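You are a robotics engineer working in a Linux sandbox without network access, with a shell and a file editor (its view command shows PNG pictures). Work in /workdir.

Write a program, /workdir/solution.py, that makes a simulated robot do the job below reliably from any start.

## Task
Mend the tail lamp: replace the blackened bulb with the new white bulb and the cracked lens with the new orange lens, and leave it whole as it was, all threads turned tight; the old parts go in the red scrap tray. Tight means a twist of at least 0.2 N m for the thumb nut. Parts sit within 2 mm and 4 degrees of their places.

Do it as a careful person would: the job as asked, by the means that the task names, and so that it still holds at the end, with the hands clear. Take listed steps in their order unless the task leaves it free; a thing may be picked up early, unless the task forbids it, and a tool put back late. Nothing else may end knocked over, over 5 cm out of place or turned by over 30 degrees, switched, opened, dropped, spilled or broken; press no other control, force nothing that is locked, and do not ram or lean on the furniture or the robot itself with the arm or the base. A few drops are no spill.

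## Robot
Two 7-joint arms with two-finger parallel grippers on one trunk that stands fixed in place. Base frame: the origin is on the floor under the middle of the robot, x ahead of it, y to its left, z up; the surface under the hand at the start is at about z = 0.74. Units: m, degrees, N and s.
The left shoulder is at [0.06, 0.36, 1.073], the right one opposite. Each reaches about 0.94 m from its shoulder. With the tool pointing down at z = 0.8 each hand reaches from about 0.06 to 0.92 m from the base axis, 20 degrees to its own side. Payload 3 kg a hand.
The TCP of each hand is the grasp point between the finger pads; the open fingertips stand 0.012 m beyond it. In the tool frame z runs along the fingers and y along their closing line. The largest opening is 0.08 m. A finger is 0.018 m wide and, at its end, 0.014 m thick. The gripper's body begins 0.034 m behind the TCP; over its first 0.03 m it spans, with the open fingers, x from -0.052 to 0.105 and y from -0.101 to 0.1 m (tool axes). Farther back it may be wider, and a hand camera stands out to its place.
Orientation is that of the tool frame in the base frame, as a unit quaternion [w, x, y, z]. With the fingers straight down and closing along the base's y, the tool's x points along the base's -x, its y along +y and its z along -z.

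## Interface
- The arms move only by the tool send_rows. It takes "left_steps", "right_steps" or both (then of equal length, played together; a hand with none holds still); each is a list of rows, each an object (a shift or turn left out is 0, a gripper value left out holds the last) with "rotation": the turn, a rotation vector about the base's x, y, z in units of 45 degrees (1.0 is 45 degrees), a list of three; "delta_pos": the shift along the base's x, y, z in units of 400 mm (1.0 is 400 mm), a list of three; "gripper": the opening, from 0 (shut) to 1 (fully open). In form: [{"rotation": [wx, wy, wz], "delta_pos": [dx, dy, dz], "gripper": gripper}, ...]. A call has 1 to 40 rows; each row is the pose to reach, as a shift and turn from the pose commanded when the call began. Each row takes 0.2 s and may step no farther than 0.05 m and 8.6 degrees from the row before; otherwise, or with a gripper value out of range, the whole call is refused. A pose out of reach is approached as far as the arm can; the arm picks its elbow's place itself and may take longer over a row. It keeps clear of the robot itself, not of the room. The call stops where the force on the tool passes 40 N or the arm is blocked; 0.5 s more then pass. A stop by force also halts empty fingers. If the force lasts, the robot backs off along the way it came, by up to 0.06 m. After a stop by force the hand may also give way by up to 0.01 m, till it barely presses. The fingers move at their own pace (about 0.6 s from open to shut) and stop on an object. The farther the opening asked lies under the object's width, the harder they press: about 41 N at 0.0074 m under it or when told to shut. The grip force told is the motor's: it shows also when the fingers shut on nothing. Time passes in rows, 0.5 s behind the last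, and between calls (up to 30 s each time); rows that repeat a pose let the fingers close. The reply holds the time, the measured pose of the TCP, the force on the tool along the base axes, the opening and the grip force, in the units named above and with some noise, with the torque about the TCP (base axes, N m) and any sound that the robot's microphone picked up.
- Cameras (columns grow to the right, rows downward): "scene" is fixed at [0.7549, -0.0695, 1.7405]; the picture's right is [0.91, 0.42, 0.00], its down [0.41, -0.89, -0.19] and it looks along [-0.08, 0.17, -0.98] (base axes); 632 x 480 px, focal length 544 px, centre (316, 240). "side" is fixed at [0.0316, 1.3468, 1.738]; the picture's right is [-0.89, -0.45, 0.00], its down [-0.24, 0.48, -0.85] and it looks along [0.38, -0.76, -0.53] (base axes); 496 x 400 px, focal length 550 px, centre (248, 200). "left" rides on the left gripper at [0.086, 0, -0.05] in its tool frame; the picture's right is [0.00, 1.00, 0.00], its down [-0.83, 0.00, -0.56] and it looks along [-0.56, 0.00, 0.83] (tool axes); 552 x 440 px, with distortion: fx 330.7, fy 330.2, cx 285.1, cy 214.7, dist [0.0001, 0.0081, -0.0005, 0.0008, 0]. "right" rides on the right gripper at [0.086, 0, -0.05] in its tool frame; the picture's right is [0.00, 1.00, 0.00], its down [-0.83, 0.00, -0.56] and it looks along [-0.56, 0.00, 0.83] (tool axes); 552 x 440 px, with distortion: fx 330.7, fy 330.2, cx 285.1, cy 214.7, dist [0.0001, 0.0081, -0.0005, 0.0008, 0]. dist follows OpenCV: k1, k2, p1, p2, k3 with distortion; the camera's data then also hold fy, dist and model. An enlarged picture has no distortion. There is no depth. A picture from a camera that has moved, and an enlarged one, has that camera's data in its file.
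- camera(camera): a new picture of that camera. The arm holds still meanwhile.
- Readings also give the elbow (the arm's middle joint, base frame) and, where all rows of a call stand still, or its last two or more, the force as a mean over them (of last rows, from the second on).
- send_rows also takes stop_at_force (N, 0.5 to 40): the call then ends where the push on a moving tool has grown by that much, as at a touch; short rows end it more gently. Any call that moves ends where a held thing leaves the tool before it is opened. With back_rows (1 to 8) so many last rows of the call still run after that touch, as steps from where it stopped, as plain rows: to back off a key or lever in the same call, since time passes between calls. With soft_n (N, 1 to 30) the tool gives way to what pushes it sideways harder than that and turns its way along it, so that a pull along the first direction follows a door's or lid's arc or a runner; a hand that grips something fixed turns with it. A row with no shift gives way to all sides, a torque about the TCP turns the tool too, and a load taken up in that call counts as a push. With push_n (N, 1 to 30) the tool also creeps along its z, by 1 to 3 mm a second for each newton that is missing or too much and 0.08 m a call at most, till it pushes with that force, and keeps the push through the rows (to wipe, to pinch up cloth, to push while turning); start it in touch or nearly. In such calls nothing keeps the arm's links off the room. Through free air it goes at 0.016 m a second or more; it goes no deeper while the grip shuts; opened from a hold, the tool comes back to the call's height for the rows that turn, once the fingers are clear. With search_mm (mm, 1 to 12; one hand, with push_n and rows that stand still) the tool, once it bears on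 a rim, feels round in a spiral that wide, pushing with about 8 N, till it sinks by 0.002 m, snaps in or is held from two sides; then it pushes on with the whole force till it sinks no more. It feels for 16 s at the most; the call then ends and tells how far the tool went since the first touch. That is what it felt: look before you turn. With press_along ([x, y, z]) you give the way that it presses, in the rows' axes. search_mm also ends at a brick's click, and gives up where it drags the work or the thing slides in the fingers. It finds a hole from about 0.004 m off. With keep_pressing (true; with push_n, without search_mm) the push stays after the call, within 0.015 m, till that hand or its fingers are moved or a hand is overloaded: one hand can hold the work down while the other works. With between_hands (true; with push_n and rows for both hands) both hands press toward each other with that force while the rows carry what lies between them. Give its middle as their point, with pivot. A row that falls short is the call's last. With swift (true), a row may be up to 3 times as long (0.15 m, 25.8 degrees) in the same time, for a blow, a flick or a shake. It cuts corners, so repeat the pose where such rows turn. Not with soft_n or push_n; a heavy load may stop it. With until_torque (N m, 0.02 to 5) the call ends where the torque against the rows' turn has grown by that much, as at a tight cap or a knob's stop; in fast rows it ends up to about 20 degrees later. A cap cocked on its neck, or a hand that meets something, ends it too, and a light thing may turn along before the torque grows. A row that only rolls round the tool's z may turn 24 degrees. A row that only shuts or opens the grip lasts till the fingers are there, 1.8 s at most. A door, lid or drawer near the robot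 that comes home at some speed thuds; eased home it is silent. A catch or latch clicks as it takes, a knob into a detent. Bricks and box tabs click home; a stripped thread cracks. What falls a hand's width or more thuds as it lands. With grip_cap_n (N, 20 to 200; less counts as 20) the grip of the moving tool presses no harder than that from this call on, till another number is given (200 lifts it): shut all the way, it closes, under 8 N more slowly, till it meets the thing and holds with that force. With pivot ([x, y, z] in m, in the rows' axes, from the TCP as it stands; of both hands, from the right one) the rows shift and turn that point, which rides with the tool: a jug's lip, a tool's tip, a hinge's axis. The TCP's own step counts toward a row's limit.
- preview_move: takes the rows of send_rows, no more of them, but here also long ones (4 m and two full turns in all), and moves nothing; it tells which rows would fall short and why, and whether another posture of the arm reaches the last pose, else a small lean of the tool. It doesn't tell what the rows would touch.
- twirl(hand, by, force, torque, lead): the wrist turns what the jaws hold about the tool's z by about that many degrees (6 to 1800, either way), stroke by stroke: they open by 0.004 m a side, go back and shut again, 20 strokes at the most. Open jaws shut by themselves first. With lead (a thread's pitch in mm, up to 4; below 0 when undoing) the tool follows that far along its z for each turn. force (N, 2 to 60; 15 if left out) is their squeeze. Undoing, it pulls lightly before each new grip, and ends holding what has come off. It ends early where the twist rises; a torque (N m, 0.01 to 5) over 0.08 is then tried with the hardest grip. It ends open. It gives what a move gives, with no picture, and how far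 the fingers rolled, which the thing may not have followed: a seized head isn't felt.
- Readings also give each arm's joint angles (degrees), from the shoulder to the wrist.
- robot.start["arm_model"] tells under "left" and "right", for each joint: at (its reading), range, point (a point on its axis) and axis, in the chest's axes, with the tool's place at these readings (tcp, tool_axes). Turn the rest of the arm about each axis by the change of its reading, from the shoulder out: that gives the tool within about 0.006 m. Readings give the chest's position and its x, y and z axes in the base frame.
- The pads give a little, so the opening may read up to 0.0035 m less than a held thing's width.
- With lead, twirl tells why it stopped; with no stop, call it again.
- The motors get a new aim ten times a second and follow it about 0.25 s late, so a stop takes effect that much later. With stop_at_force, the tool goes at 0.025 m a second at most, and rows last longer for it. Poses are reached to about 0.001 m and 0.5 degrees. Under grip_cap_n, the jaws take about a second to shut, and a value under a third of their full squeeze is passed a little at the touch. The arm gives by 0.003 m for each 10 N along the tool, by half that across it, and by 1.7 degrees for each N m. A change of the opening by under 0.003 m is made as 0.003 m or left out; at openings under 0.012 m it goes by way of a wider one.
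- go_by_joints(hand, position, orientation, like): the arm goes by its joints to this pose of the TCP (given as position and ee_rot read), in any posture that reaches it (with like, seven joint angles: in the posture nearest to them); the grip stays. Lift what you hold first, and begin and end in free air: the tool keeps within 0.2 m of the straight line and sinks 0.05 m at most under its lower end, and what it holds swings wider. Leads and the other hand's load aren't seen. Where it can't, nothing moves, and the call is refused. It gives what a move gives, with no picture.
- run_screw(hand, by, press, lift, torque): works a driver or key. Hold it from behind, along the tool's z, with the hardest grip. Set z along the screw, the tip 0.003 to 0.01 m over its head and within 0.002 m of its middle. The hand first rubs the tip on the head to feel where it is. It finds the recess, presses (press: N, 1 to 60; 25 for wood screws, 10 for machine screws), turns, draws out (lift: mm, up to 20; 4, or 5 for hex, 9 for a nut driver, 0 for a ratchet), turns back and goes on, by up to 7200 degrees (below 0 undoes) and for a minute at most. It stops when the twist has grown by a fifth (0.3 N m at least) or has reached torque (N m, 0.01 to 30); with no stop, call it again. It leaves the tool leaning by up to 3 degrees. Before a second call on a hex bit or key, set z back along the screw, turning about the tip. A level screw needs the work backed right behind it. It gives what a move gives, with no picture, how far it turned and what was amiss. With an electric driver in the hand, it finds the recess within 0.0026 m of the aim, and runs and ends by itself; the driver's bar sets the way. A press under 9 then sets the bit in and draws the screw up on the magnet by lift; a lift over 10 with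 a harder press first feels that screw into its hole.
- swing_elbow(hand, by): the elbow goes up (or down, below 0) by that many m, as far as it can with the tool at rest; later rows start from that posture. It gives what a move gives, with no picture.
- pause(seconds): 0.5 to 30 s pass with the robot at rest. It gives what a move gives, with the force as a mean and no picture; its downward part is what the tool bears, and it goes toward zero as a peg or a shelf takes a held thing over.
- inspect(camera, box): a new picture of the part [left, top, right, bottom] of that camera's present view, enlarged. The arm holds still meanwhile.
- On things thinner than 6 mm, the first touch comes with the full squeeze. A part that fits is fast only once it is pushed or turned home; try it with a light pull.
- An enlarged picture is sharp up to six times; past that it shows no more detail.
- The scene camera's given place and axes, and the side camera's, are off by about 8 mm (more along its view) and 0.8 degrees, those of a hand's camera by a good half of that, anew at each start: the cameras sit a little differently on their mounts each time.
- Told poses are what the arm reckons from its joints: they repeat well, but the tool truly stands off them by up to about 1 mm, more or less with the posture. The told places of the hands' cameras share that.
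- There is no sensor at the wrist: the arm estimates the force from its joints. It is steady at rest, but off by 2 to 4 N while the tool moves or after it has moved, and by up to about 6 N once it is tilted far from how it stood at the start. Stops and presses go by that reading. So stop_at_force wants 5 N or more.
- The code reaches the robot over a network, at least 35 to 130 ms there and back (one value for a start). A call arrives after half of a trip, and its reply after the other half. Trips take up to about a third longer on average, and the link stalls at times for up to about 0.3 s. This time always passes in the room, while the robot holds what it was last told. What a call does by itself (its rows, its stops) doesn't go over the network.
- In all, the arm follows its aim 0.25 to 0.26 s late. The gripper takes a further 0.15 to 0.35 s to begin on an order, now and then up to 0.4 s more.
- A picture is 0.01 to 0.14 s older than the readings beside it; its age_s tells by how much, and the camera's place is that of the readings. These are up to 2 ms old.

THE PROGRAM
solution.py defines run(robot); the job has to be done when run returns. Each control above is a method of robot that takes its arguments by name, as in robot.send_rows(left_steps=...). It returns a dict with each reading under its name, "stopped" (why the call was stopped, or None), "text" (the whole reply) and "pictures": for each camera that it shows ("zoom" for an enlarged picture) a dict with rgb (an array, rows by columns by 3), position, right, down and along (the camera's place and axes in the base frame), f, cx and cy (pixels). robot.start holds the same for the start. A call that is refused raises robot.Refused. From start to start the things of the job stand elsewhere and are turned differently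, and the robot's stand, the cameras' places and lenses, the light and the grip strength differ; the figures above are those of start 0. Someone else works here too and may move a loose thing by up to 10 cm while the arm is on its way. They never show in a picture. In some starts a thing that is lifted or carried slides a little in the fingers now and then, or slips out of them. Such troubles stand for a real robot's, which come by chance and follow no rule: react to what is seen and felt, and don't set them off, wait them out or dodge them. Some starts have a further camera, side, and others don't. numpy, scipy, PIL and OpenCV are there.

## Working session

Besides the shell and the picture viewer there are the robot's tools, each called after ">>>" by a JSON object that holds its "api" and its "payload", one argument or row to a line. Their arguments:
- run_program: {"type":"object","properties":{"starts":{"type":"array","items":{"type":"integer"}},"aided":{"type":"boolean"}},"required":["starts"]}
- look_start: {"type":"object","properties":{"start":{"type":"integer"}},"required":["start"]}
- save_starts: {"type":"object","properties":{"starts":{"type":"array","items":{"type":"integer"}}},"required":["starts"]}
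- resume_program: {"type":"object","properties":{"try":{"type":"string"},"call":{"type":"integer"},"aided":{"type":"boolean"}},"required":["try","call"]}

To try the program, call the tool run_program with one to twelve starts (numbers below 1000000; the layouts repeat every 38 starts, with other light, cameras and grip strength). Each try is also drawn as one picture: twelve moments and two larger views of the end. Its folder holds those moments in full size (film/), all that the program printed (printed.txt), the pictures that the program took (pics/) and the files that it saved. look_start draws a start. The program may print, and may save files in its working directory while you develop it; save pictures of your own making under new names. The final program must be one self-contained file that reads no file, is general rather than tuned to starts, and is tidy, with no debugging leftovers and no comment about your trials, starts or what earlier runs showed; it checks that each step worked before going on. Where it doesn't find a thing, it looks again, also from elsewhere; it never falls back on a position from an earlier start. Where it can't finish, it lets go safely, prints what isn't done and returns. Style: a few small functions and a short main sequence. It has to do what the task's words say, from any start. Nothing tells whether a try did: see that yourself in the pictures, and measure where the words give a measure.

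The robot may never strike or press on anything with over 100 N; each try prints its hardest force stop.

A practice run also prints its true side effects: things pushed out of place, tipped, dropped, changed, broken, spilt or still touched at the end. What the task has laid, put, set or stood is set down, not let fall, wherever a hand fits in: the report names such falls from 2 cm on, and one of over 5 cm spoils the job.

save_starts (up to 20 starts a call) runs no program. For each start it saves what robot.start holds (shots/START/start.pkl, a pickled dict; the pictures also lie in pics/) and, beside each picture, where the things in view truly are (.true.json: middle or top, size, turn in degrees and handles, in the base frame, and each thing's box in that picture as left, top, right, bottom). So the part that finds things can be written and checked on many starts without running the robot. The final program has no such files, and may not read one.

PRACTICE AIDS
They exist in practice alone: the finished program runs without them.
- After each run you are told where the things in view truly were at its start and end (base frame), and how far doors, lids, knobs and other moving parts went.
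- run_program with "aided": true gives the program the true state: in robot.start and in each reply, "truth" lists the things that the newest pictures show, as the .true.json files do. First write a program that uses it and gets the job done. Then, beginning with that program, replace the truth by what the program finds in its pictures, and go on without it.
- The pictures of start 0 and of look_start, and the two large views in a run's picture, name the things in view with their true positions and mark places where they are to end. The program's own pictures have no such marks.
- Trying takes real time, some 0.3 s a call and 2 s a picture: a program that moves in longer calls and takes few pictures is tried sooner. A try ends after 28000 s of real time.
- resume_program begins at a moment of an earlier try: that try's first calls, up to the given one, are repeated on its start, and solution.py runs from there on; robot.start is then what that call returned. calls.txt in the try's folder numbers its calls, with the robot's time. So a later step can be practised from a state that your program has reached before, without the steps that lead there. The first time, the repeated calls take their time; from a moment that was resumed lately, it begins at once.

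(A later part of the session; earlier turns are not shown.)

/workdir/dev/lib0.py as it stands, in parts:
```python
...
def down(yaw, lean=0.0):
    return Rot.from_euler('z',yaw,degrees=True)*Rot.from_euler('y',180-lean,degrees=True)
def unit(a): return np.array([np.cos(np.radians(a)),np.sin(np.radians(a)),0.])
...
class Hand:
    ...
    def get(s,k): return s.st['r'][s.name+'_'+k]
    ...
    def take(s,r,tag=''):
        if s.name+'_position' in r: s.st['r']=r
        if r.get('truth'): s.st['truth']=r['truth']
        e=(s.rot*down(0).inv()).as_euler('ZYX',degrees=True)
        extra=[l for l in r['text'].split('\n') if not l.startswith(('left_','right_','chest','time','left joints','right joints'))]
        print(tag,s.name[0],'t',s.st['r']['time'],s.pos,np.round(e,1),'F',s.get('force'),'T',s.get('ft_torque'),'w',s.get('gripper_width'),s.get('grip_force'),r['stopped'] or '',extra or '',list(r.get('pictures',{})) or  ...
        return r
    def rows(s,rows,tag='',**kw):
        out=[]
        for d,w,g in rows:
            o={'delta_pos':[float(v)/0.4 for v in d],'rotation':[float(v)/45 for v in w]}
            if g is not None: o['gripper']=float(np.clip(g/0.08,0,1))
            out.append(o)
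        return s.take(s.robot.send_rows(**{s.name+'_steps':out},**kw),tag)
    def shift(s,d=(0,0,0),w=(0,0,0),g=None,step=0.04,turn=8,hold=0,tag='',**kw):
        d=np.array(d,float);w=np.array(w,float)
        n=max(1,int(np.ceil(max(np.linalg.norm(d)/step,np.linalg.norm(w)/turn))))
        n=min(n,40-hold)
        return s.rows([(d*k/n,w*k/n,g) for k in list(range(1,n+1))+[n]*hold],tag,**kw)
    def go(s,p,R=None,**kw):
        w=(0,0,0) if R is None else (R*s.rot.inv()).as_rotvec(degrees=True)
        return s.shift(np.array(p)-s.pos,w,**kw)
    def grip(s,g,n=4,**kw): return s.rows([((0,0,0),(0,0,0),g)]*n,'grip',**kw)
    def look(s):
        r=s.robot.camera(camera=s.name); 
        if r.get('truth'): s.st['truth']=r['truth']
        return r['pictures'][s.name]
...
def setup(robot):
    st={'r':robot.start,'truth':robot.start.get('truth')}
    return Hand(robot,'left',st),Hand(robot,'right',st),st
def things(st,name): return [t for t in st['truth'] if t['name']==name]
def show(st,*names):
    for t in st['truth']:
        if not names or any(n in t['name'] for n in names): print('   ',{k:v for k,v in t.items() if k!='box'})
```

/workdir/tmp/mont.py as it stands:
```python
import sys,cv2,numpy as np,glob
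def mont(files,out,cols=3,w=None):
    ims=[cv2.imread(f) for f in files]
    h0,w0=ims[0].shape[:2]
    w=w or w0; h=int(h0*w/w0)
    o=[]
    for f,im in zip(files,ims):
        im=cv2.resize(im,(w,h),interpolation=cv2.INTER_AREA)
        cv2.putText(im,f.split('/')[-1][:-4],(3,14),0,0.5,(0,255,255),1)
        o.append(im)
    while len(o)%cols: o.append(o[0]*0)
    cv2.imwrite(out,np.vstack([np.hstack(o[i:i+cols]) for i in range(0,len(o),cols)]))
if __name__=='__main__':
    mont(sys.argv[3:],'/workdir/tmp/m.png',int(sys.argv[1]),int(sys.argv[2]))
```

```bash
cd /workdir; grep -v '^    {' runs/007_start35/printed.txt | cut -c1-200 | sed 's/T \[[^]]*\]//' | head -110; ls runs/007_start35/pics/*.png
```

```text
 l t 166.4 [0.5903 0.131  0.8611] [-140.2   -0.2    0.2] F [-2.6, -0.2, 1.2]  w 0.0239 42.3   
 l t 168.1 [0.4997 0.1794 0.8606] [-99.9   0.2   0.1] F [-0.9, -1.1, 0.1]  w 0.0239 42.4   
 l t 169.4 [0.5003 0.1801 0.7655] [-100.     0.2    0.3] F [-1.3, -1.2, 0.1]  w 0.0239 42.0   
 l t 170.8 [0.5006 0.1803 0.7539] [-100.     0.2    0.1] F [-4.8, 0.2, 10.8]  w 0.0237 42.3 stopped in row 1 (left hand): the force on the tool changed by as much as was asked; t
grip l t 171.9 [0.5006 0.1803 0.754 ] [-100.     0.2    0.1] F [-0.6, -1.0, 0.7]  w 0.0357 0.0   
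 l t 173.1 [0.5003 0.1807 0.8543] [-100.     0.1    0.2] F [-0.9, 0.6, 1.1]  w 0.0357 0.1   
 l t 175.1 [ 0.5539 -0.0793  0.8454] [-140.     0.    -0.5] F [-1.3, -1.6, 1.3]  w 0.0357 0.1   
 l t 175.8 [ 0.5537 -0.0775  0.8458] [-139.9    0.2    0.3] F [-1.2, -1.2, 2.2]  w 0.0357 0.1   
 l t 177.2 [ 0.5526 -0.0793  0.7919] [-139.9    0.2    0.3] F [-1.4, 0.4, 1.1]  w 0.0357 0.1   
 l t 178.2 [ 0.5543 -0.0781  0.793 ] [-139.9   -0.3    0.2] F [-1.5, 0.1, 2.2]  w 0.0357 0.1   
strokes l t 190.5 [ 0.5544 -0.0782  0.7936] [-140.2   -0.1    0.1] F [-1.2, -0.7, 2.0]  w 0.0319 0.0   
strokes l t 202.9 [ 0.5541 -0.0781  0.7951] [-140.5   -0.3    0.1] F [-1.6, -2.7, 0.4]  w 0.0319 0.1   
strokes l t 215.4 [ 0.5543 -0.0786  0.7958] [-140.5   -0.1    0.1] F [-1.2, 0.4, -1.2]  w 0.0319 0.1   
strokes l t 227.8 [ 0.5541 -0.078   0.7966] [-140.2   -0.3    0.2] F [-1.5, 0.0, 2.1]  w 0.0319 0.0   
strokes l t 240.6 [ 0.5547 -0.0781  0.7979] [-140.6   -0.     0.1] F [-1.5, -0.2, 1.3]  w 0.0319 0.1   
grip l t 241.7 [ 0.554  -0.0786  0.7968] [-139.9    0.     0. ] F [-2.2, 0.6, 1.2]  w 0.0246 41.7   
pull l t 242.7 [ 0.5539 -0.0784  0.798 ] [-139.8   -0.2    0.2] F [-3.1, -2.2, -4.3]  w 0.0246 42.0   
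 l t 244.2 [ 0.5541 -0.0785  0.7969] [-139.8    0.     0. ] F [-2.9, 0.0, 1.2]  w 0.0246 41.8   
strokes l t 248.0 [ 0.5547 -0.0777  0.7974] [-140.    -0.4   -0. ] F [-2.2, -1.2, 1.3]  w 0.0317 0.1   
grip l t 249.1 [ 0.5546 -0.0776  0.7974] [-140.    -0.4   -0. ] F [-2.6, -0.5, 1.7]  w 0.0231 41.3   
pull l t 250.1 [ 0.5539 -0.0773  0.7978] [-140.    -0.4   -0. ] F [-2.3, -0.9, -4.4]  w 0.0231 41.6   
 l t 250.9 [ 0.5542 -0.0775  0.7973] [-139.9   -0.3    0. ] F [-2.9, 0.5, 1.9]  w 0.0231 41.8   
strokes l t 253.8 [ 0.5545 -0.0773  0.7969] [-140.1   -0.3    0.1] F [-1.4, 0.0, 1.2]  w 0.0323 0.1   
grip l t 255.0 [ 0.5544 -0.0783  0.7976] [-139.8   -0.1    0.1] F [-1.7, 0.6, 0.9]  w 0.0241 42.3   
pull l t 256.0 [ 0.554  -0.0781  0.7982] [-139.9   -0.2    0.2] F [-1.5, -0.4, -5.3]  w 0.0241 41.8   
 l t 256.8 [ 0.5543 -0.0783  0.7977] [-139.8   -0.1    0.1] F [-1.8, 0.8, 1.3]  w 0.0239 41.7   
strokes l t 259.7 [ 0.5541 -0.079   0.7977] [-140.2    0.    -0.1] F [-2.1, -1.0, 1.7]  w 0.0323 0.0   
grip l t 260.9 [ 0.5545 -0.0777  0.7978] [-140.1    0.    -0.1] F [-2.6, 0.1, 1.5]  w 0.0246 41.5   
pull l t 261.8 [ 0.5539 -0.0777  0.798 ] [-140.     0.    -0.1] F [-2.0, 2.0, -5.3]  w 0.0246 41.7   
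 l t 262.6 [ 0.5539 -0.0778  0.7977] [-140.     0.    -0.1] F [-3.5, 1.8, 1.3]  w 0.0246 41.8   
strokes l t 265.6 [ 0.5543 -0.0779  0.7984] [-140.4   -0.3    0.1] F [-3.1, -1.3, 1.1]  w 0.0319 0.0   
grip l t 267.5 [ 0.5542 -0.0776  0.7971] [-139.9   -0.3    0. ] F [-2.0, -2.1, -0.6]  w 0.0246 41.7   
pull l t 268.5 [ 0.5543 -0.0774  0.7991] [-139.9   -0.3    0.1] F [-1.9, 0.0, -5.2]  w 0.0246 41.8   
 l t 269.2 [ 0.5536 -0.0778  0.7973] [-139.9   -0.1   -0. ] F [-0.4, 0.6, -4.7]  w 0.0246 41.9   
strokes l t 273.8 [ 0.5534 -0.078   0.798 ] [-139.7    0.     0.3] F [-0.3, -0.5, 2.3]  w 0.0319 0.1   
grip l t 275.0 [ 0.5534 -0.0782  0.7981] [-140.2   -0.1    0.2] F [-0.1, -1.5, 2.6]  w 0.0239 41.6   
pull l t 275.9 [ 0.5534 -0.0778  0.7987] [-140.1   -0.1    0.1] F [-0.6, -0.6, -3.8]  w 0.0239 41.6   
 l t 276.7 [ 0.5541 -0.0781  0.798 ] [-140.2    0.1    0. ] F [-1.9, 0.3, 3.0]  w 0.0237 41.9   
strokes l t 279.6 [ 0.5541 -0.0784  0.7986] [-139.9   -0.     0.1] F [-2.0, -0.1, 1.2]  w 0.0323 0.1   
grip l t 280.8 [ 0.5542 -0.0784  0.7987] [-140.1   -0.     0.1] F [-2.1, -0.1, 0.5]  w 0.0241 41.6   
pull l t 281.8 [ 0.5537 -0.0783  0.7993] [-140.1   -0.     0.1] F [-2.2, 0.1, -5.2]  w 0.0241 41.6   
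 l t 282.5 [ 0.5541 -0.0785  0.7988] [-140.1   -0.     0.1] F [-3.0, 0.5, 1.3]  w 0.0241 41.9   
strokes l t 285.5 [ 0.5538 -0.0786  0.7989] [-140.4   -0.1    0.2] F [-1.1, -0.4, 0.9]  w 0.0323 0.1   
grip l t 286.7 [ 0.5542 -0.0783  0.799 ] [-139.8   -0.2    0.3] F [-1.3, 0.3, 1.1]  w 0.0246 41.3   
pull l t 287.6 [ 0.5538 -0.0781  0.7995] [-139.8   -0.3    0.4] F [-1.3, -0.2, -5.8]  w 0.0246 41.9   
 l t 288.4 [ 0.554  -0.0782  0.7991] [-139.8   -0.2    0.3] F [-2.4, 0.7, 0.6]  w 0.0246 41.9   
strokes l t 291.2 [ 0.5536 -0.0789  0.7987] [-140.5   -0.3    0. ] F [-1.5, 0.7, 1.0]  w 0.0319 0.0   
grip l t 292.3 [ 0.5547 -0.0786  0.7998] [-139.9   -0.1    0.1] F [-1.2, 0.2, 2.9]  w 0.0239 42.4   
pull l t 293.3 [ 0.5541 -0.0782  0.8022] [-139.9   -0.3    0.1] F [-1.6, -0.2, 0.5]  w 0.0239 41.6   
 l t 294.3 [ 0.5539 -0.0778  0.8525] [-139.9   -0.3    0.1] F [-0.7, 0.4, -1.7]  w 0.0239 42.0   
 l t 295.9 [ 0.4702 -0.0999  0.8593] [-100.3    0.2   -0.1] F [-0.9, -1.7, 1.9]  w 0.0239 42.3   
 l t 297.1 [ 0.4699 -0.1015  0.7648] [-100.4    0.2   -0. ] F [-2.5, -0.4, 0.5]  w 0.0239 42.2   
 l t 298.5 [ 0.4697 -0.1007  0.7553] [-100.3    0.2   -0.1] F [-2.4, -0.1, 0.1]  w 0.0239 42.4 stopped in row 1 (left hand): the force on the tool changed by as much as was asked;
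grip l t 299.7 [ 0.4697 -0.1007  0.7552] [-100.3    0.2   -0.1] F [-2.3, 0.0, 0.3]  w 0.0359 0.1   
 l t 300.8 [ 0.4697 -0.1004  0.8551] [-100.3    0.2   -0.1] F [-2.3, -2.8, 1.5]  w 0.0359 0.1   
 l t 302.5 [0.5723 0.0262 0.8795] [-99.9  -0.2   0.1] F [-0.7, 0.0, 0.0]  w 0.075 0.0   
 l t 303.6 [0.5714 0.0253 0.8307] [-99.9   0.1  -0.2] F [-0.8, 0.6, 0.1]  w 0.075 0.0   
 l t 304.9 [0.5722 0.0261 0.7816] [-99.9  -0.2   0.3] F [-1.6, 1.0, 0.3]  w 0.075 0.1   
grip l t 306.8 [0.572  0.0262 0.7815] [-99.9  -0.2   0.3] F [-2.1, 1.3, 0.6]  w 0.0567 42.1   
 l t 308.1 [0.5723 0.0266 0.7916] [-99.9  -0.2   0.3] F [-1.3, 1.7, -1.9]  w 0.0567 41.6   
 l t 309.8 [0.572  0.0264 0.8517] [-100.    -0.2    0.1] F [-1.9, -0.3, -0.8]  w 0.0567 41.9   
 l t 311.2 [0.4698 0.0352 0.8496] [-99.9  -0.2   0.1] F [-0.8, -0.7, -2.2]  w 0.0567 41.4   
 l t 312.4 [0.471  0.0342 0.766 ] [-99.9  -0.2   0.7] F [-4.0, -1.6, 0.9]  w 0.0567 41.7   
 l t 313.4 [0.4707 0.0348 0.7656] [-99.8  -0.    0.7] F [-3.0, -0.8, -0.1]  w 0.0567 42.0 stopped in row 1 (left hand): the force on the tool changed by as much as was asked; th
grip l t 314.5 [0.4707 0.0346 0.7661] [-100.    -0.1    0.5] F [-4.3, -0.4, 3.1]  w 0.0748 0.0   
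 l t 315.7 [0.4706 0.0353 0.8845] [-100.    -0.2    0. ] F [-0.6, 0.3, 1.8]  w 0.0748 0.1   
 l t 318.7 [0.5723 0.0256 0.9009] [-9.8  0.2 -0.1] F [-3.4, -0.2, 0.8]  w 0.0748 0.1   
 l t 321.7 [0.5823 0.0877 0.85  ] [-100.3    0.     0.2] F [-0.9, -0.3, 1.0]  w 0.0617 0.0   
 l t 323.3 [0.583  0.0876 0.7863] [-100.1    0.     0.2] F [-2.8, -1.8, 0.4]  w 0.0617 0.0   
grip l t 325.0 [0.5831 0.0877 0.7864] [-100.1    0.     0.2] F [-2.7, -1.8, 0.4]  w 0.0435 42.2   
 l t 326.1 [0.5831 0.0877 0.792 ] [-100.1    0.     0.2] F [-1.5, -1.9, 1.2]  w 0.0435 41.9   
 l t 327.7 [0.5834 0.0878 0.8514] [-100.1    0.     0.2] F [-0.5, -1.4, 2.2]  w 0.0441 42.5   
 l t 328.8 [0.6597 0.0801 0.8509] [-100.1   -0.1    0.2] F [-1.1, -1.3, 1.6]  w 0.0441 42.4   
 l t 329.7 [0.66   0.0796 0.7753] [-100.1    0.     0.3] F [-1.7, -1.8, 1.4]  w 0.0441 41.9   
 l t 331.2 [0.6605 0.0795 0.7642] [-100.     0.     0.2] F [-1.8, -0.7, -0.7]  w 0.0441 41.9 stopped in row 1 (left hand): the force on the tool changed by as much as was asked; 
grip l t 332.4 [0.6605 0.0795 0.7641] [-100.1    0.     0.2] F [-1.8, -0.8, -0.8]  w 0.0619 0.1   
 l t 333.7 [0.6601 0.0798 0.8545] [-100.    -0.1    0.2] F [-1.8, -0.4, 1.4]  w 0.0619 0.0   
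 l t 334.8 [0.5722 0.0263 0.8489] [-100.     0.1    0.2] F [-1.9, -0.7, 1.4]  w 0.0619 0.2   
 l t 336.4 [0.5716 0.0257 0.7875] [-100.    -0.    -0.2] F [-1.4, -1.2, 0.7]  w 0.0619 0.0   
grip l t 338.1 [0.5715 0.0258 0.7875] [-100.    -0.    -0.2] F [-1.4, -1.2, 0.8]  w 0.0433 42.2   
 l t 339.2 [0.5717 0.0257 0.7929] [-100.    -0.    -0.2] F [-0.9, -0.3, 0.5]  w 0.0433 41.8   
 l t 340.8 [0.5718 0.0252 0.8527] [-100.    -0.    -0.2] F [-1.3, -0.5, 0.3]  w 0.0433 42.1   
 l t 342.1 [0.6598 0.01   0.8497] [-100.    -0.    -0.2] F [-1.4, -0.7, 1.8]  w 0.0433 42.1   
 l t 343.0 [0.6605 0.0101 0.7754] [-100.    -0.    -0.2] F [-0.2, -0.1, 0.2]  w 0.0433 41.6   
 l t 344.4 [0.6609 0.01   0.7657] [-100.    -0.    -0.2] F [-1.0, -1.7, 1.7]  w 0.0433 42.3 stopped in row 1 (left hand): the force on the tool changed by as much as was asked; th
grip l t 345.6 [0.6609 0.01   0.7656] [-100.    -0.    -0.2] F [-0.9, -1.6, 1.3]  w 0.0622 0.0   
 l t 346.8 [0.6601 0.0106 0.8552] [-100.    -0.    -0.2] F [-1.5, -1.5, -0.1]  w 0.0622 0.0   
 l t 348.0 [ 0.5612 -0.0359  0.8505] [-100.     0.1    0.1] F [-1.8, 0.4, 0.8]  w 0.0622 0.1   
 l t 349.5 [ 0.5613 -0.0358  0.7868] [-100.    -0.    -0.2] F [-0.9, 1.2, 0.7]  w 0.0622 0.0   
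grip l t 351.2 [ 0.5616 -0.0358  0.7866] [-100.    -0.4   -0.3] F [-0.7, 1.4, 1.5]  w 0.0435 41.8   
 l t 352.4 [ 0.5615 -0.0358  0.7913] [-100.    -0.4   -0.3] F [-1.0, 2.0, 0.1]  w 0.0435 42.3   
 l t 354.0 [ 0.5614 -0.0359  0.8517] [-100.    -0.4   -0.3] F [-1.2, 0.2, 0.2]  w 0.0441 42.5   
 l t 355.3 [ 0.6597 -0.0599  0.8507] [-100.    -0.4   -0.3] F [-2.8, 0.6, 0.9]  w 0.0441 41.6   
 l t 356.3 [ 0.6601 -0.0597  0.7747] [-100.    -0.3   -0.2] F [-3.6, -0.3, 1.0]  w 0.0441 41.7   
 l t 357.7 [ 0.6607 -0.0602  0.7645] [-100.    -0.4   -0.3] F [-0.9, -0.1, 0.6]  w 0.0441 41.7 stopped in row 1 (left hand): the force on the tool changed by as much as was asked;
grip l t 358.9 [ 0.6607 -0.0601  0.7645] [-100.    -0.4   -0.3] F [-1.0, -0.2, 0.9]  w 0.0619 0.1   
 l t 360.1 [ 0.6601 -0.0593  0.8539] [-100.    -0.3   -0.4] F [-2.4, 0.3, 0.8]  w 0.0619 0.0   
 l t 363.1 [0.5719 0.0256 0.8814] [-9.8 -0.1  0.1] F [-2.3, -1.2, -1.0]  w 0.08 0.0   
runs/007_start35/pics/149_left.png
runs/007_start35/pics/150_left.png
runs/007_start35/pics/153_left.png
runs/007_start35/pics/211_left.png
runs/007_start35/pics/219_left.png
runs/007_start35/pics/222_left.png
runs/007_start35/pics/225_left.png
runs/007_start35/pics/227_left.png
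runs/007_start35/pics/235_left.png
runs/007_start35/pics/241_left.png
runs/007_start35/pics/253_left.png
runs/007_start35/pics/265_left.png
runs/007_start35/pics/272_left.png
runs/007_start35/pics/273_zoom.png
```

```bash
cd /workdir && grep 'stopped in' runs/007_start35/printed.txt | head -1; P=runs/007_start35/pics; python3 tmp/mont.py 3 552 $P/150_left.png $P/153_left.png $P/219_left.png $P/227_left.png $P/235_left.png $P/241_left.png $P/272_left.png $P/273_zoom.png $P/222_left.png
```

```text
 l t 170.8 [0.5006 0.1803 0.7539] [-100.     0.2    0.1] F [-4.8, 0.2, 10.8] T [-0.07, 0.03, -0.07] w 0.0237 42.3 stopped in row 1 (left hand): the force on the tool changed by as much as was asked; the commanded pose now lies on the row's line, as far along as the tool got ["stopped in row 1 (left hand): the force on the tool changed by as much as was asked; the commanded pose now lies on the row's line, as far along as the tool got"] 
```

View /workdir/tmp/m.png

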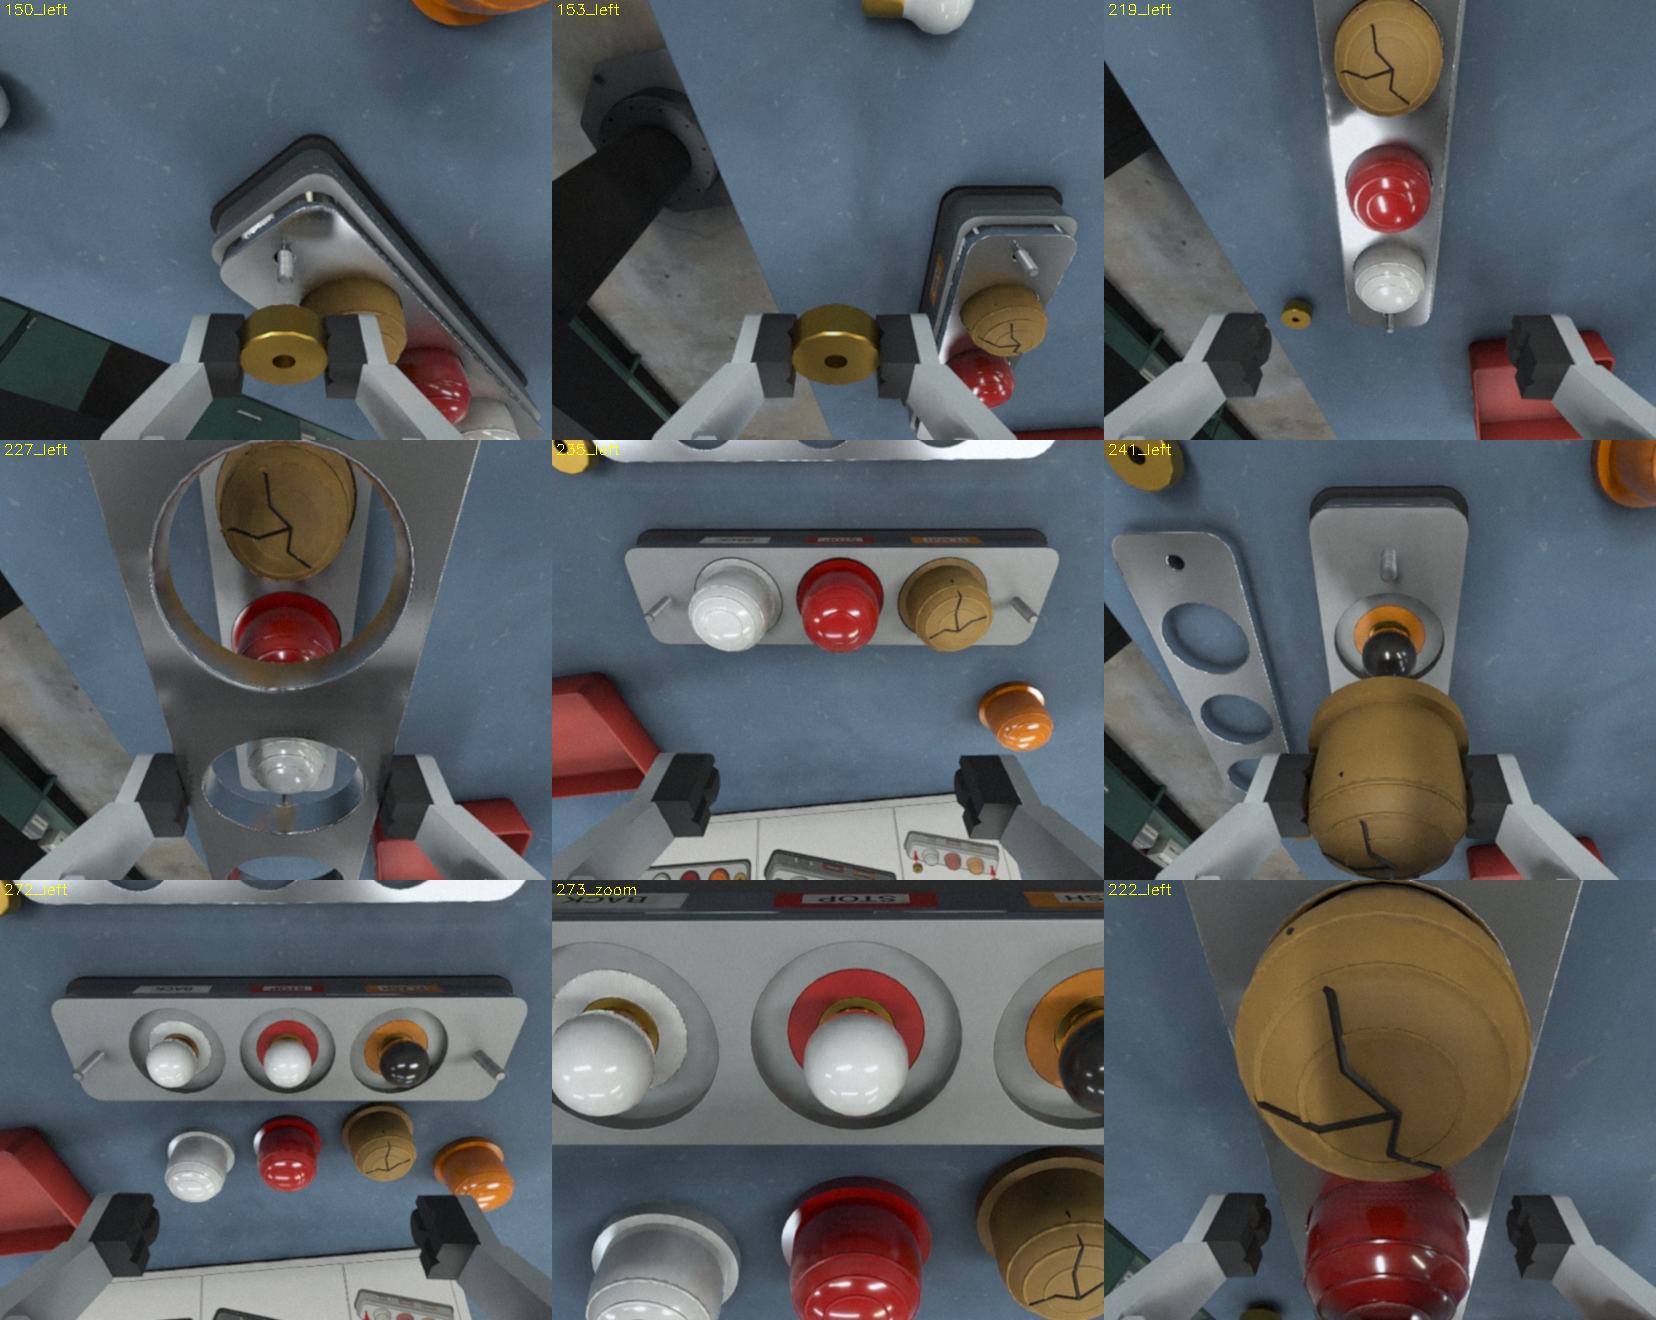

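```bash
cd /workdir && tail -2 runs/007_start35/calls.txt; sed -i "s/r\['stopped'\] or '',extra or ''/extra or ''/" dev/lib0.py; cat > dev/e5.py <<'E'
def run(robot):
    L,R,st=setup(robot)
    L.look()
    b=things(st,'tail lamp body')[0]; c=np.array(b['centre']); u=unit(b['yaw']); yaw=b['yaw']
    p=np.array(things(st,'blackened bulb')[0]['centre'])
    L.go([*p[:2],0.83],down(yaw),g=0.036); L.go([*p[:2],0.782],down(yaw),step=0.02,hold=1); L.look()
    L.grip(0.0,1,grip_cap_n=20)
    for k in range(6):
        L.shift(d=(0,0,0.001),hold=3,tag='pull')
    L.look(); show(st,'bulb','body')
    if L.get('force')[2]<-5:
        L.shift(d=(0,0,-0.005),hold=3,tag='back')
        for k in range(4):
            L.shift(w=(0,0,15),hold=3,tag='turn',until_torque=0.3)
        L.look(); show(st,'bulb','body')
E
cat dev/lib0.py dev/e5.py > solution.py
```

```text
230 363.1 s camera
231 363.2 s inspect
```

>>> {"api": "resume_program", "payload": {
  "try": "007_start35",
  "call": 231,
  "aided": true
}}

```text
start 35: the program ran to its end; ended at 378 s after 12 calls; force stops 0; side effects: lamp bulb blown is still touched; picture: runs/008_start35/film.png
truly, at the start (base frame, m): tail lamp body middle [0.572, 0.026, 0.766], turned -100.0 degrees; orange lens middle [0.706, 0.149, 0.76], turned 154.0 degrees; red lens middle [0.572, 0.026, 0.782], turned -100.0 degrees; white lens middle [0.562, -0.035, 0.782], turned -100.0 degrees; chrome bezel middle [0.572, 0.026, 0.773], turned -100.0 degrees; white bulb middle [0.546, 0.256, 0.751], turned 110.0 degrees; thumb nut middle [0.591, 0.131, 0.786], turned -100.0 degrees; thumb nut middle [0.554, -0.078, 0.786], turned -100.0 degrees; cracked lens middle [0.583, 0.087, 0.782], turned -100.0 degrees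; red scrap tray inside top [0.67, -0.255, 0.744], turned -90.0 degrees; red scrap tray middle [0.67, -0.255, 0.755], turned -90.0 degrees; drilled block middle [0.69, 0.335, 0.749], turned -90.0 degrees; tail lamp leaflet middle [0.92, -0.062, 0.873], turned -90.0 degrees
truly, at the end (base frame, m): tail lamp body middle [0.571, 0.026, 0.769], turned -100.0 degrees; orange lens middle [0.706, 0.149, 0.76], turned 154.0 degrees; red lens middle [0.66, 0.01, 0.76], turned -99.0 degrees; white lens middle [0.66, -0.059, 0.76], turned -100.0 degrees; chrome bezel middle [0.471, 0.034, 0.745], turned -100.0 degrees; white bulb middle [0.546, 0.256, 0.751], turned 110.0 degrees; white bulb middle [0.571, 0.026, 0.771], turned -100.0 degrees; white bulb middle [0.561, -0.035, 0.77], turned -100.0 degrees; thumb nut middle [0.5, 0.181, 0.747], turned 6.0 degrees; thumb nut middle [0.469, -0.101, 0.747], turned -23.0 degrees; blackened bulb middle [0.582, 0.087, 0.773], turned -100.0 degrees; cracked lens middle [0.66, 0.079, 0.76], turned -100.0 degrees; red scrap tray inside top [0.67, -0.255, 0.744], turned -90.0 degrees; drilled block middle [0.69, 0.335, 0.749], turned -90.0 degrees; red scrap tray middle [0.67, -0.255, 0.755], turned -90.0 degrees; tail lamp leaflet middle [0.92, -0.062, 0.873], turned -90.0 degrees
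 l t 366.2 [0.5815 0.0865 0.8297] [-100.6    0.1    0.1] F [-1.9, -0.3, 1.4] T [-0.11, -0.2, -0.1] w 0.0359 0.1  
 l t 367.6 [0.5826 0.0879 0.7821] [-99.8   0.2  -0. ] F [-1.1, 0.3, 1.0] T [-0.12, -0.15, -0.17] w 0.0359 0.0  
grip l t 369.3 [0.5826 0.0879 0.7822] [-99.8   0.2  -0. ] F [-0.8, -0.1, 1.3] T [-0.08, -0.12, -0.19] w 0.0241 20.5  
pull l t 370.6 [0.5826 0.0879 0.7822] [-99.8   0.2  -0. ] F [-0.6, -0.3, -1.5] T [-0.09, -0.13, -0.17] w 0.0241 20.1  
pull l t 372.0 [0.5826 0.0879 0.7825] [-99.8   0.2  -0. ] F [-1.2, 0.0, -3.9] T [-0.09, -0.13, -0.17] w 0.0241 20.4  
pull l t 373.4 [0.5827 0.0879 0.7839] [-99.8   0.2  -0. ] F [-0.7, -0.7, -4.6] T [-0.18, -0.03, -0.17] w 0.0241 19.8  
pull l t 374.7 [0.5827 0.0878 0.7842] [-99.8   0.2  -0. ] F [-0.8, -0.6, -4.5] T [-0.17, -0.04, -0.17] w 0.0241 20.2  
pull l t 376.1 [0.5827 0.0878 0.7855] [-99.8   0.2  -0. ] F [-0.5, -1.1, -4.4] T [-0.11, -0.09, -0.25] w 0.0241 19.9  
pull l t 377.5 [0.5828 0.0877 0.7867] [-99.8   0.2  -0. ] F [-0.8, -0.8, -4.3] T [-0.04, -0.05, -0.17] w 0.0241 19.9  
    {'name': 'tail lamp body', 'centre': [0.571, 0.026, 0.769], 'size': [0.256, 0.072, 0.052], 'yaw': -100.0, 'tilt': 1, 'foot_top_z': [0.74, 0.798]}
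    {'name': 'white bulb', 'centre': [0.546, 0.256, 0.751], 'size': [0.026, 0.026, 0.044], 'yaw': 110.0, 'tilt': 80, 'foot_top_z': [0.732, 0.77]}
    {'name': 'white bulb', 'centre': [0.571, 0.026, 0.771], 'size': [0.026, 0.026, 0.044], 'yaw': -100.0, 'tilt': 1, 'foot_top_z': [0.749, 0.793]}
    {'name': 'white bulb', 'centre': [0.561, -0.035, 0.77], 'size': [0.026, 0.026, 0.044], 'yaw': -100.0, 'tilt': 1, 'foot_top_z': [0.748, 0.792]}
    {'name': 'blackened bulb', 'centre': [0.582, 0.087, 0.773], 'size': [0.026, 0.026, 0.044], 'yaw': -100.0, 'tilt': 1, 'foot_top_z': [0.751, 0.795]}
```

```bash
cd /workdir; cat runs/008_start35/printed.txt | cut -c1-220
```

```text
 l t 366.2 [0.5815 0.0865 0.8297] [-100.6    0.1    0.1] F [-1.9, -0.3, 1.4] T [-0.11, -0.2, -0.1] w 0.0359 0.1  
 l t 367.6 [0.5826 0.0879 0.7821] [-99.8   0.2  -0. ] F [-1.1, 0.3, 1.0] T [-0.12, -0.15, -0.17] w 0.0359 0.0  
grip l t 369.3 [0.5826 0.0879 0.7822] [-99.8   0.2  -0. ] F [-0.8, -0.1, 1.3] T [-0.08, -0.12, -0.19] w 0.0241 20.5  
pull l t 370.6 [0.5826 0.0879 0.7822] [-99.8   0.2  -0. ] F [-0.6, -0.3, -1.5] T [-0.09, -0.13, -0.17] w 0.0241 20.1  
pull l t 372.0 [0.5826 0.0879 0.7825] [-99.8   0.2  -0. ] F [-1.2, 0.0, -3.9] T [-0.09, -0.13, -0.17] w 0.0241 20.4  
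pull l t 373.4 [0.5827 0.0879 0.7839] [-99.8   0.2  -0. ] F [-0.7, -0.7, -4.6] T [-0.18, -0.03, -0.17] w 0.0241 19.8  
pull l t 374.7 [0.5827 0.0878 0.7842] [-99.8   0.2  -0. ] F [-0.8, -0.6, -4.5] T [-0.17, -0.04, -0.17] w 0.0241 20.2  
pull l t 376.1 [0.5827 0.0878 0.7855] [-99.8   0.2  -0. ] F [-0.5, -1.1, -4.4] T [-0.11, -0.09, -0.25] w 0.0241 19.9  
pull l t 377.5 [0.5828 0.0877 0.7867] [-99.8   0.2  -0. ] F [-0.8, -0.8, -4.3] T [-0.04, -0.05, -0.17] w 0.0241 19.9  
    {'name': 'tail lamp body', 'centre': [0.571, 0.026, 0.769], 'size': [0.256, 0.072, 0.052], 'yaw': -100.0, 'tilt': 1, 'foot_top_z': [0.74, 0.798]}
    {'name': 'white bulb', 'centre': [0.546, 0.256, 0.751], 'size': [0.026, 0.026, 0.044], 'yaw': 110.0, 'tilt': 80, 'foot_top_z': [0.732, 0.77]}
    {'name': 'white bulb', 'centre': [0.571, 0.026, 0.771], 'size': [0.026, 0.026, 0.044], 'yaw': -100.0, 'tilt': 1, 'foot_top_z': [0.749, 0.793]}
    {'name': 'white bulb', 'centre': [0.561, -0.035, 0.77], 'size': [0.026, 0.026, 0.044], 'yaw': -100.0, 'tilt': 1, 'foot_top_z': [0.748, 0.792]}
    {'name': 'blackened bulb', 'centre': [0.582, 0.087, 0.773], 'size': [0.026, 0.026, 0.044], 'yaw': -100.0, 'tilt': 1, 'foot_top_z': [0.751, 0.795]}
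```

```bash
cd /workdir && tail -12 runs/008_start35/calls.txt; cat > dev/e6.py <<'E'
def run(robot):
    L,R,st=setup(robot)
    L.shift(d=(0,0,-0.006),hold=3,tag='back')
    for k in range(6):
        L.shift(w=(0,0,15),hold=3,tag='turn',until_torque=0.4)
    L.look(); show(st,'black','body')
    L.shift(d=(0,0,0.004),hold=3,tag='pull'); L.look(); show(st,'black','body')
    if L.get('force')[2]<-2.5:
        L.shift(d=(0,0,-0.004),hold=3,tag='back')
        for k in range(8):
            L.grip(0.034,1); L.shift(w=(0,0,-180),turn=22); L.grip(0.0,1); L.shift(w=(0,0,180),turn=22,hold=2,tag='turn')
            L.shift(d=(0,0,0.004),hold=3,tag='pull'); L.look(); show(st,'black','body')
            if L.get('force')[2]>-2: break
            L.shift(d=(0,0,-0.0035),hold=3,tag='back')
E
cat dev/lib0.py dev/e6.py > solution.py
```

```text
232 363.3 s camera
233 366.2 s send_rows
234 367.6 s send_rows
235 367.7 s camera
236 369.3 s send_rows
237 370.6 s send_rows
238 372.0 s send_rows
239 373.4 s send_rows
240 374.7 s send_rows
241 376.1 s send_rows
242 377.5 s send_rows
243 377.5 s camera
```

>>> {"api": "resume_program", "payload": {
  "try": "008_start35",
  "call": 243,
  "aided": true
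}}

```text
start 35: the program ran to its end; ended at 399 s after 17 calls; force stops 0; side effects: none; picture: runs/009_start35/film.png
truly, at the start (base frame, m): tail lamp body middle [0.572, 0.026, 0.766], turned -100.0 degrees; orange lens middle [0.706, 0.149, 0.76], turned 154.0 degrees; red lens middle [0.572, 0.026, 0.782], turned -100.0 degrees; white lens middle [0.562, -0.035, 0.782], turned -100.0 degrees; chrome bezel middle [0.572, 0.026, 0.773], turned -100.0 degrees; white bulb middle [0.546, 0.256, 0.751], turned 110.0 degrees; thumb nut middle [0.591, 0.131, 0.786], turned -100.0 degrees; thumb nut middle [0.554, -0.078, 0.786], turned -100.0 degrees; cracked lens middle [0.583, 0.087, 0.782], turned -100.0 degrees; red scrap tray inside top [0.67, -0.255, 0.744], turned -90.0 degrees; red scrap tray middle [0.67, -0.255, 0.755], turned -90.0 degrees; drilled block middle [0.69, 0.335, 0.749], turned -90.0 degrees; tail lamp leaflet middle [0.92, -0.062, 0.873], turned -90.0 degrees
truly, at the end (base frame, m): tail lamp body middle [0.579, 0.006, 0.766], turned -98.0 degrees; orange lens middle [0.706, 0.149, 0.76], turned 154.0 degrees; red lens middle [0.66, 0.01, 0.76], turned -99.0 degrees; white lens middle [0.66, -0.059, 0.76], turned -100.0 degrees; chrome bezel middle [0.471, 0.034, 0.745], turned -100.0 degrees; white bulb middle [0.546, 0.256, 0.751], turned 110.0 degrees; white bulb middle [0.579, 0.006, 0.768], turned -98.0 degrees; white bulb middle [0.571, -0.055, 0.768], turned -98.0 degrees; thumb nut middle [0.5, 0.181, 0.747], turned 6.0 degrees; thumb nut middle [0.469, -0.101, 0.747], turned -23.0 degrees; blackened bulb middle [0.588, 0.068, 0.768], turned -38.0 degrees; cracked lens middle [0.66, 0.079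, 0.76], turned -100.0 degrees; red scrap tray inside top [0.67, -0.255, 0.744], turned -90.0 degrees; drilled block middle [0.69, 0.335, 0.749], turned -90.0 degrees; red scrap tray middle [0.67, -0.255, 0.755], turned -90.0 degrees; tail lamp leaflet middle [0.92, -0.062, 0.873], turned -90.0 degrees
] 
turn l t 384.7 [0.5829 0.0877 0.7822] [-49.8  -0.3  -0.1] F [-1.3, -1.2, 0.5] T [-0.03, -0.11, 0.06] w 0.0239 18.9 ['stopped in row 3 (left hand): the torque grew by the amount asked; the commanded pose is now the measured one'] 
turn l t 385.6 [0.5829 0.0877 0.7821] [-46.9  -0.3  -0.1] F [-0.5, 1.4, 1.6] T [-0.04, -0.07, -0.05] w 0.0239 19.0 ['stopped in row 2 (left hand): the torque grew by the amount asked; the commanded pose is now the measured one'] 
turn l t 386.8 [0.583  0.0877 0.7821] [-35.6  -0.4  -0.1] F [-0.4, -0.4, 0.6] T [0.06, -0.04, -0.08] w 0.0239 19.5 ['stopped in row 3 (left hand): the torque grew by the amount asked; the commanded pose is now the measured one'] 
    {'name': 'tail lamp body', 'centre': [0.571, 0.027, 0.766], 'size': [0.256, 0.072, 0.052], 'yaw': -100.0, 'tilt': 0, 'foot_top_z': [0.74, 0.792]}
    {'name': 'blackened bulb', 'centre': [0.582, 0.088, 0.768], 'size': [0.026, 0.026, 0.044], 'yaw': -58.0, 'tilt': 0, 'foot_top_z': [0.746, 0.79]}
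pull l t 388.3 [0.5826 0.088  0.7842] [-35.7  -0.3   0.1] F [-0.8, -0.9, -6.1] T [0.21, -0.14, -0.19] w 0.0239 19.8  
    {'name': 'tail lamp body', 'centre': [0.571, 0.027, 0.767], 'size': [0.256, 0.072, 0.052], 'yaw': -100.0, 'tilt': 1, 'foot_top_z': [0.74, 0.795]}
    {'name': 'blackened bulb', 'centre': [0.581, 0.088, 0.77], 'size': [0.026, 0.026, 0.044], 'yaw': -58.0, 'tilt': 0, 'foot_top_z': [0.748, 0.792]}
back l t 389.7 [0.583  0.0883 0.7821] [-35.6  -0.5  -0.3] F [-0.1, 1.0, -0.3] T [-0.08, 0.06, -0.15] w 0.0239 19.0  
grip l t 390.7 [0.5829 0.0878 0.7822] [-35.7  -0.5  -0.3] F [-0.2, -1.0, -0.5] T [0.02, 0.04, -0.19] w 0.034 0.2  
 l t 393.1 [0.5832 0.0879 0.7826] [144.4  -0.4  -0.1] F [-1.8, -1.1, 0.8] T [0.15, -0.07, 0.0] w 0.034 0.1  
grip l t 395.4 [0.5834 0.0882 0.7824] [144.5  -0.4  -0.2] F [-0.4, 0.8, 1.4] T [0.03, -0.08, 0.02] w 0.0239 20.6  
turn l t 397.6 [0.5811 0.0884 0.7811] [-78.6  -0.5  -0.3] F [-0.9, 2.0, -0.7] T [0.08, -0.11, -0.05] w 0.0025 0.1 ['stopped in row 8 (left hand): the held thing left the tool; the commanded pose is now the measured one'] 
pull l t 399.0 [0.5811 0.0901 0.7849] [-78.4  -0.5  -0.3] F [-2.4, -0.2, -0.5] T [0.01, -0.21, -0.19] w 0.0 32.8  
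    {'name': 'tail lamp body', 'centre': [0.579, 0.006, 0.766], 'size': [0.256, 0.072, 0.052], 'yaw': -98.0, 'tilt': 0, 'foot_top_z': [0.74, 0.792]}
    {'name': 'blackened bulb', 'centre': [0.588, 0.068, 0.768], 'size': [0.026, 0.026, 0.044], 'yaw': -38.0, 'tilt': 0, 'foot_top_z': [0.746, 0.79]}
```

```bash
cd /workdir; cat runs/009_start35/printed.txt | cut -c1-220
```

```text
back l t 378.9 [0.5827 0.0887 0.7821] [-99.8   0.2  -0. ] F [-1.1, 3.3, 0.0] T [-0.12, -0.05, -0.12] w 0.0241 19.8  
turn l t 380.9 [0.5827 0.0876 0.7822] [-84.7  -0.2  -0. ] F [-1.0, 0.4, 0.2] T [-0.11, -0.12, -0.15] w 0.0241 19.3  
turn l t 382.5 [0.5828 0.0878 0.7822] [-69.7  -0.3   0. ] F [-2.6, 0.8, 0.8] T [-0.19, -0.2, -0.12] w 0.0237 18.1  
turn l t 383.6 [0.5828 0.0877 0.7822] [-61.3  -0.3  -0.1] F [-1.2, 0.1, 1.9] T [0.01, -0.01, -0.15] w 0.0237 18.4 ['stopped in row 3 (left hand): the torque grew by the amount asked; the commanded pose is now the measure
turn l t 384.7 [0.5829 0.0877 0.7822] [-49.8  -0.3  -0.1] F [-1.3, -1.2, 0.5] T [-0.03, -0.11, 0.06] w 0.0239 18.9 ['stopped in row 3 (left hand): the torque grew by the amount asked; the commanded pose is now the measur
turn l t 385.6 [0.5829 0.0877 0.7821] [-46.9  -0.3  -0.1] F [-0.5, 1.4, 1.6] T [-0.04, -0.07, -0.05] w 0.0239 19.0 ['stopped in row 2 (left hand): the torque grew by the amount asked; the commanded pose is now the measur
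turn l t 386.8 [0.583  0.0877 0.7821] [-35.6  -0.4  -0.1] F [-0.4, -0.4, 0.6] T [0.06, -0.04, -0.08] w 0.0239 19.5 ['stopped in row 3 (left hand): the torque grew by the amount asked; the commanded pose is now the measur
    {'name': 'tail lamp body', 'centre': [0.571, 0.027, 0.766], 'size': [0.256, 0.072, 0.052], 'yaw': -100.0, 'tilt': 0, 'foot_top_z': [0.74, 0.792]}
    {'name': 'blackened bulb', 'centre': [0.582, 0.088, 0.768], 'size': [0.026, 0.026, 0.044], 'yaw': -58.0, 'tilt': 0, 'foot_top_z': [0.746, 0.79]}
pull l t 388.3 [0.5826 0.088  0.7842] [-35.7  -0.3   0.1] F [-0.8, -0.9, -6.1] T [0.21, -0.14, -0.19] w 0.0239 19.8  
    {'name': 'tail lamp body', 'centre': [0.571, 0.027, 0.767], 'size': [0.256, 0.072, 0.052], 'yaw': -100.0, 'tilt': 1, 'foot_top_z': [0.74, 0.795]}
    {'name': 'blackened bulb', 'centre': [0.581, 0.088, 0.77], 'size': [0.026, 0.026, 0.044], 'yaw': -58.0, 'tilt': 0, 'foot_top_z': [0.748, 0.792]}
back l t 389.7 [0.583  0.0883 0.7821] [-35.6  -0.5  -0.3] F [-0.1, 1.0, -0.3] T [-0.08, 0.06, -0.15] w 0.0239 19.0  
grip l t 390.7 [0.5829 0.0878 0.7822] [-35.7  -0.5  -0.3] F [-0.2, -1.0, -0.5] T [0.02, 0.04, -0.19] w 0.034 0.2  
 l t 393.1 [0.5832 0.0879 0.7826] [144.4  -0.4  -0.1] F [-1.8, -1.1, 0.8] T [0.15, -0.07, 0.0] w 0.034 0.1  
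grip l t 395.4 [0.5834 0.0882 0.7824] [144.5  -0.4  -0.2] F [-0.4, 0.8, 1.4] T [0.03, -0.08, 0.02] w 0.0239 20.6  
turn l t 397.6 [0.5811 0.0884 0.7811] [-78.6  -0.5  -0.3] F [-0.9, 2.0, -0.7] T [0.08, -0.11, -0.05] w 0.0025 0.1 ['stopped in row 8 (left hand): the held thing left the tool; the commanded pose is now the measured one']
pull l t 399.0 [0.5811 0.0901 0.7849] [-78.4  -0.5  -0.3] F [-2.4, -0.2, -0.5] T [0.01, -0.21, -0.19] w 0.0 32.8  
    {'name': 'tail lamp body', 'centre': [0.579, 0.006, 0.766], 'size': [0.256, 0.072, 0.052], 'yaw': -98.0, 'tilt': 0, 'foot_top_z': [0.74, 0.792]}
    {'name': 'blackened bulb', 'centre': [0.588, 0.068, 0.768], 'size': [0.026, 0.026, 0.044], 'yaw': -38.0, 'tilt': 0, 'foot_top_z': [0.746, 0.79]}
```

```bash
cd /workdir && cat > dev/e7.py <<'E'
def run(robot):
    L,R,st=setup(robot)
    L.look()
    b=things(st,'tail lamp body')[0]; c=np.array([0.5715,0.026,0.766]); u=unit(b['yaw']); yaw=b['yaw']
    for k,spot in ((0,[0.6605,0.01]),(1,[0.6605,-0.0597])):
        p=c+0.0625*k*u
        L.go([*spot,0.85],down(yaw),g=0.062); L.go([*spot,0.765],down(yaw),step=0.02,hold=1); L.grip(0,1); L.shift(d=(0,0,0.07))
        L.go([*p[:2],0.83],down(yaw)); L.go([*p[:2],0.797],down(yaw),step=0.02,hold=1); L.shift(d=(0,0,-0.02),stop_at_force=6,step=0.002); L.grip(0.062,1); L.shift(d=(0,0,0.06))
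    L.look(); show(st,'lens','body')
    p=np.array(things(st,'blackened bulb')[0]['centre'])
    L.go([*p[:2],0.83],down(yaw),g=0.036); L.go([*p[:2],0.782],down(yaw),step=0.02,hold=1)
    L.grip(0.0,1,grip_cap_n=30)
    q=c+0.0625*u
    R.go([*(q+0.05*u)[:2],0.9],down(yaw+180),g=0.0)
    R.go([*q[:2],0.83],down(yaw+180),step=0.01); R.go([*q[:2],0.816],down(yaw+180),step=0.01)
    r=R.rows([((0,0,0),(0,0,0),None)]*10,'press',push_n=28,keep_pressing=True); print(r['text'])
    robot.camera(camera='scene'); robot.camera(camera='side')
    for k in range(14):
        L.shift(d=(0,0,0.0015),hold=2,tag='pull'); print('     R',R.pos,R.get('force'))
    L.look(); show(st,'bulb','body')
E
cat dev/lib0.py dev/e7.py > solution.py
```

```text
(no output)
```

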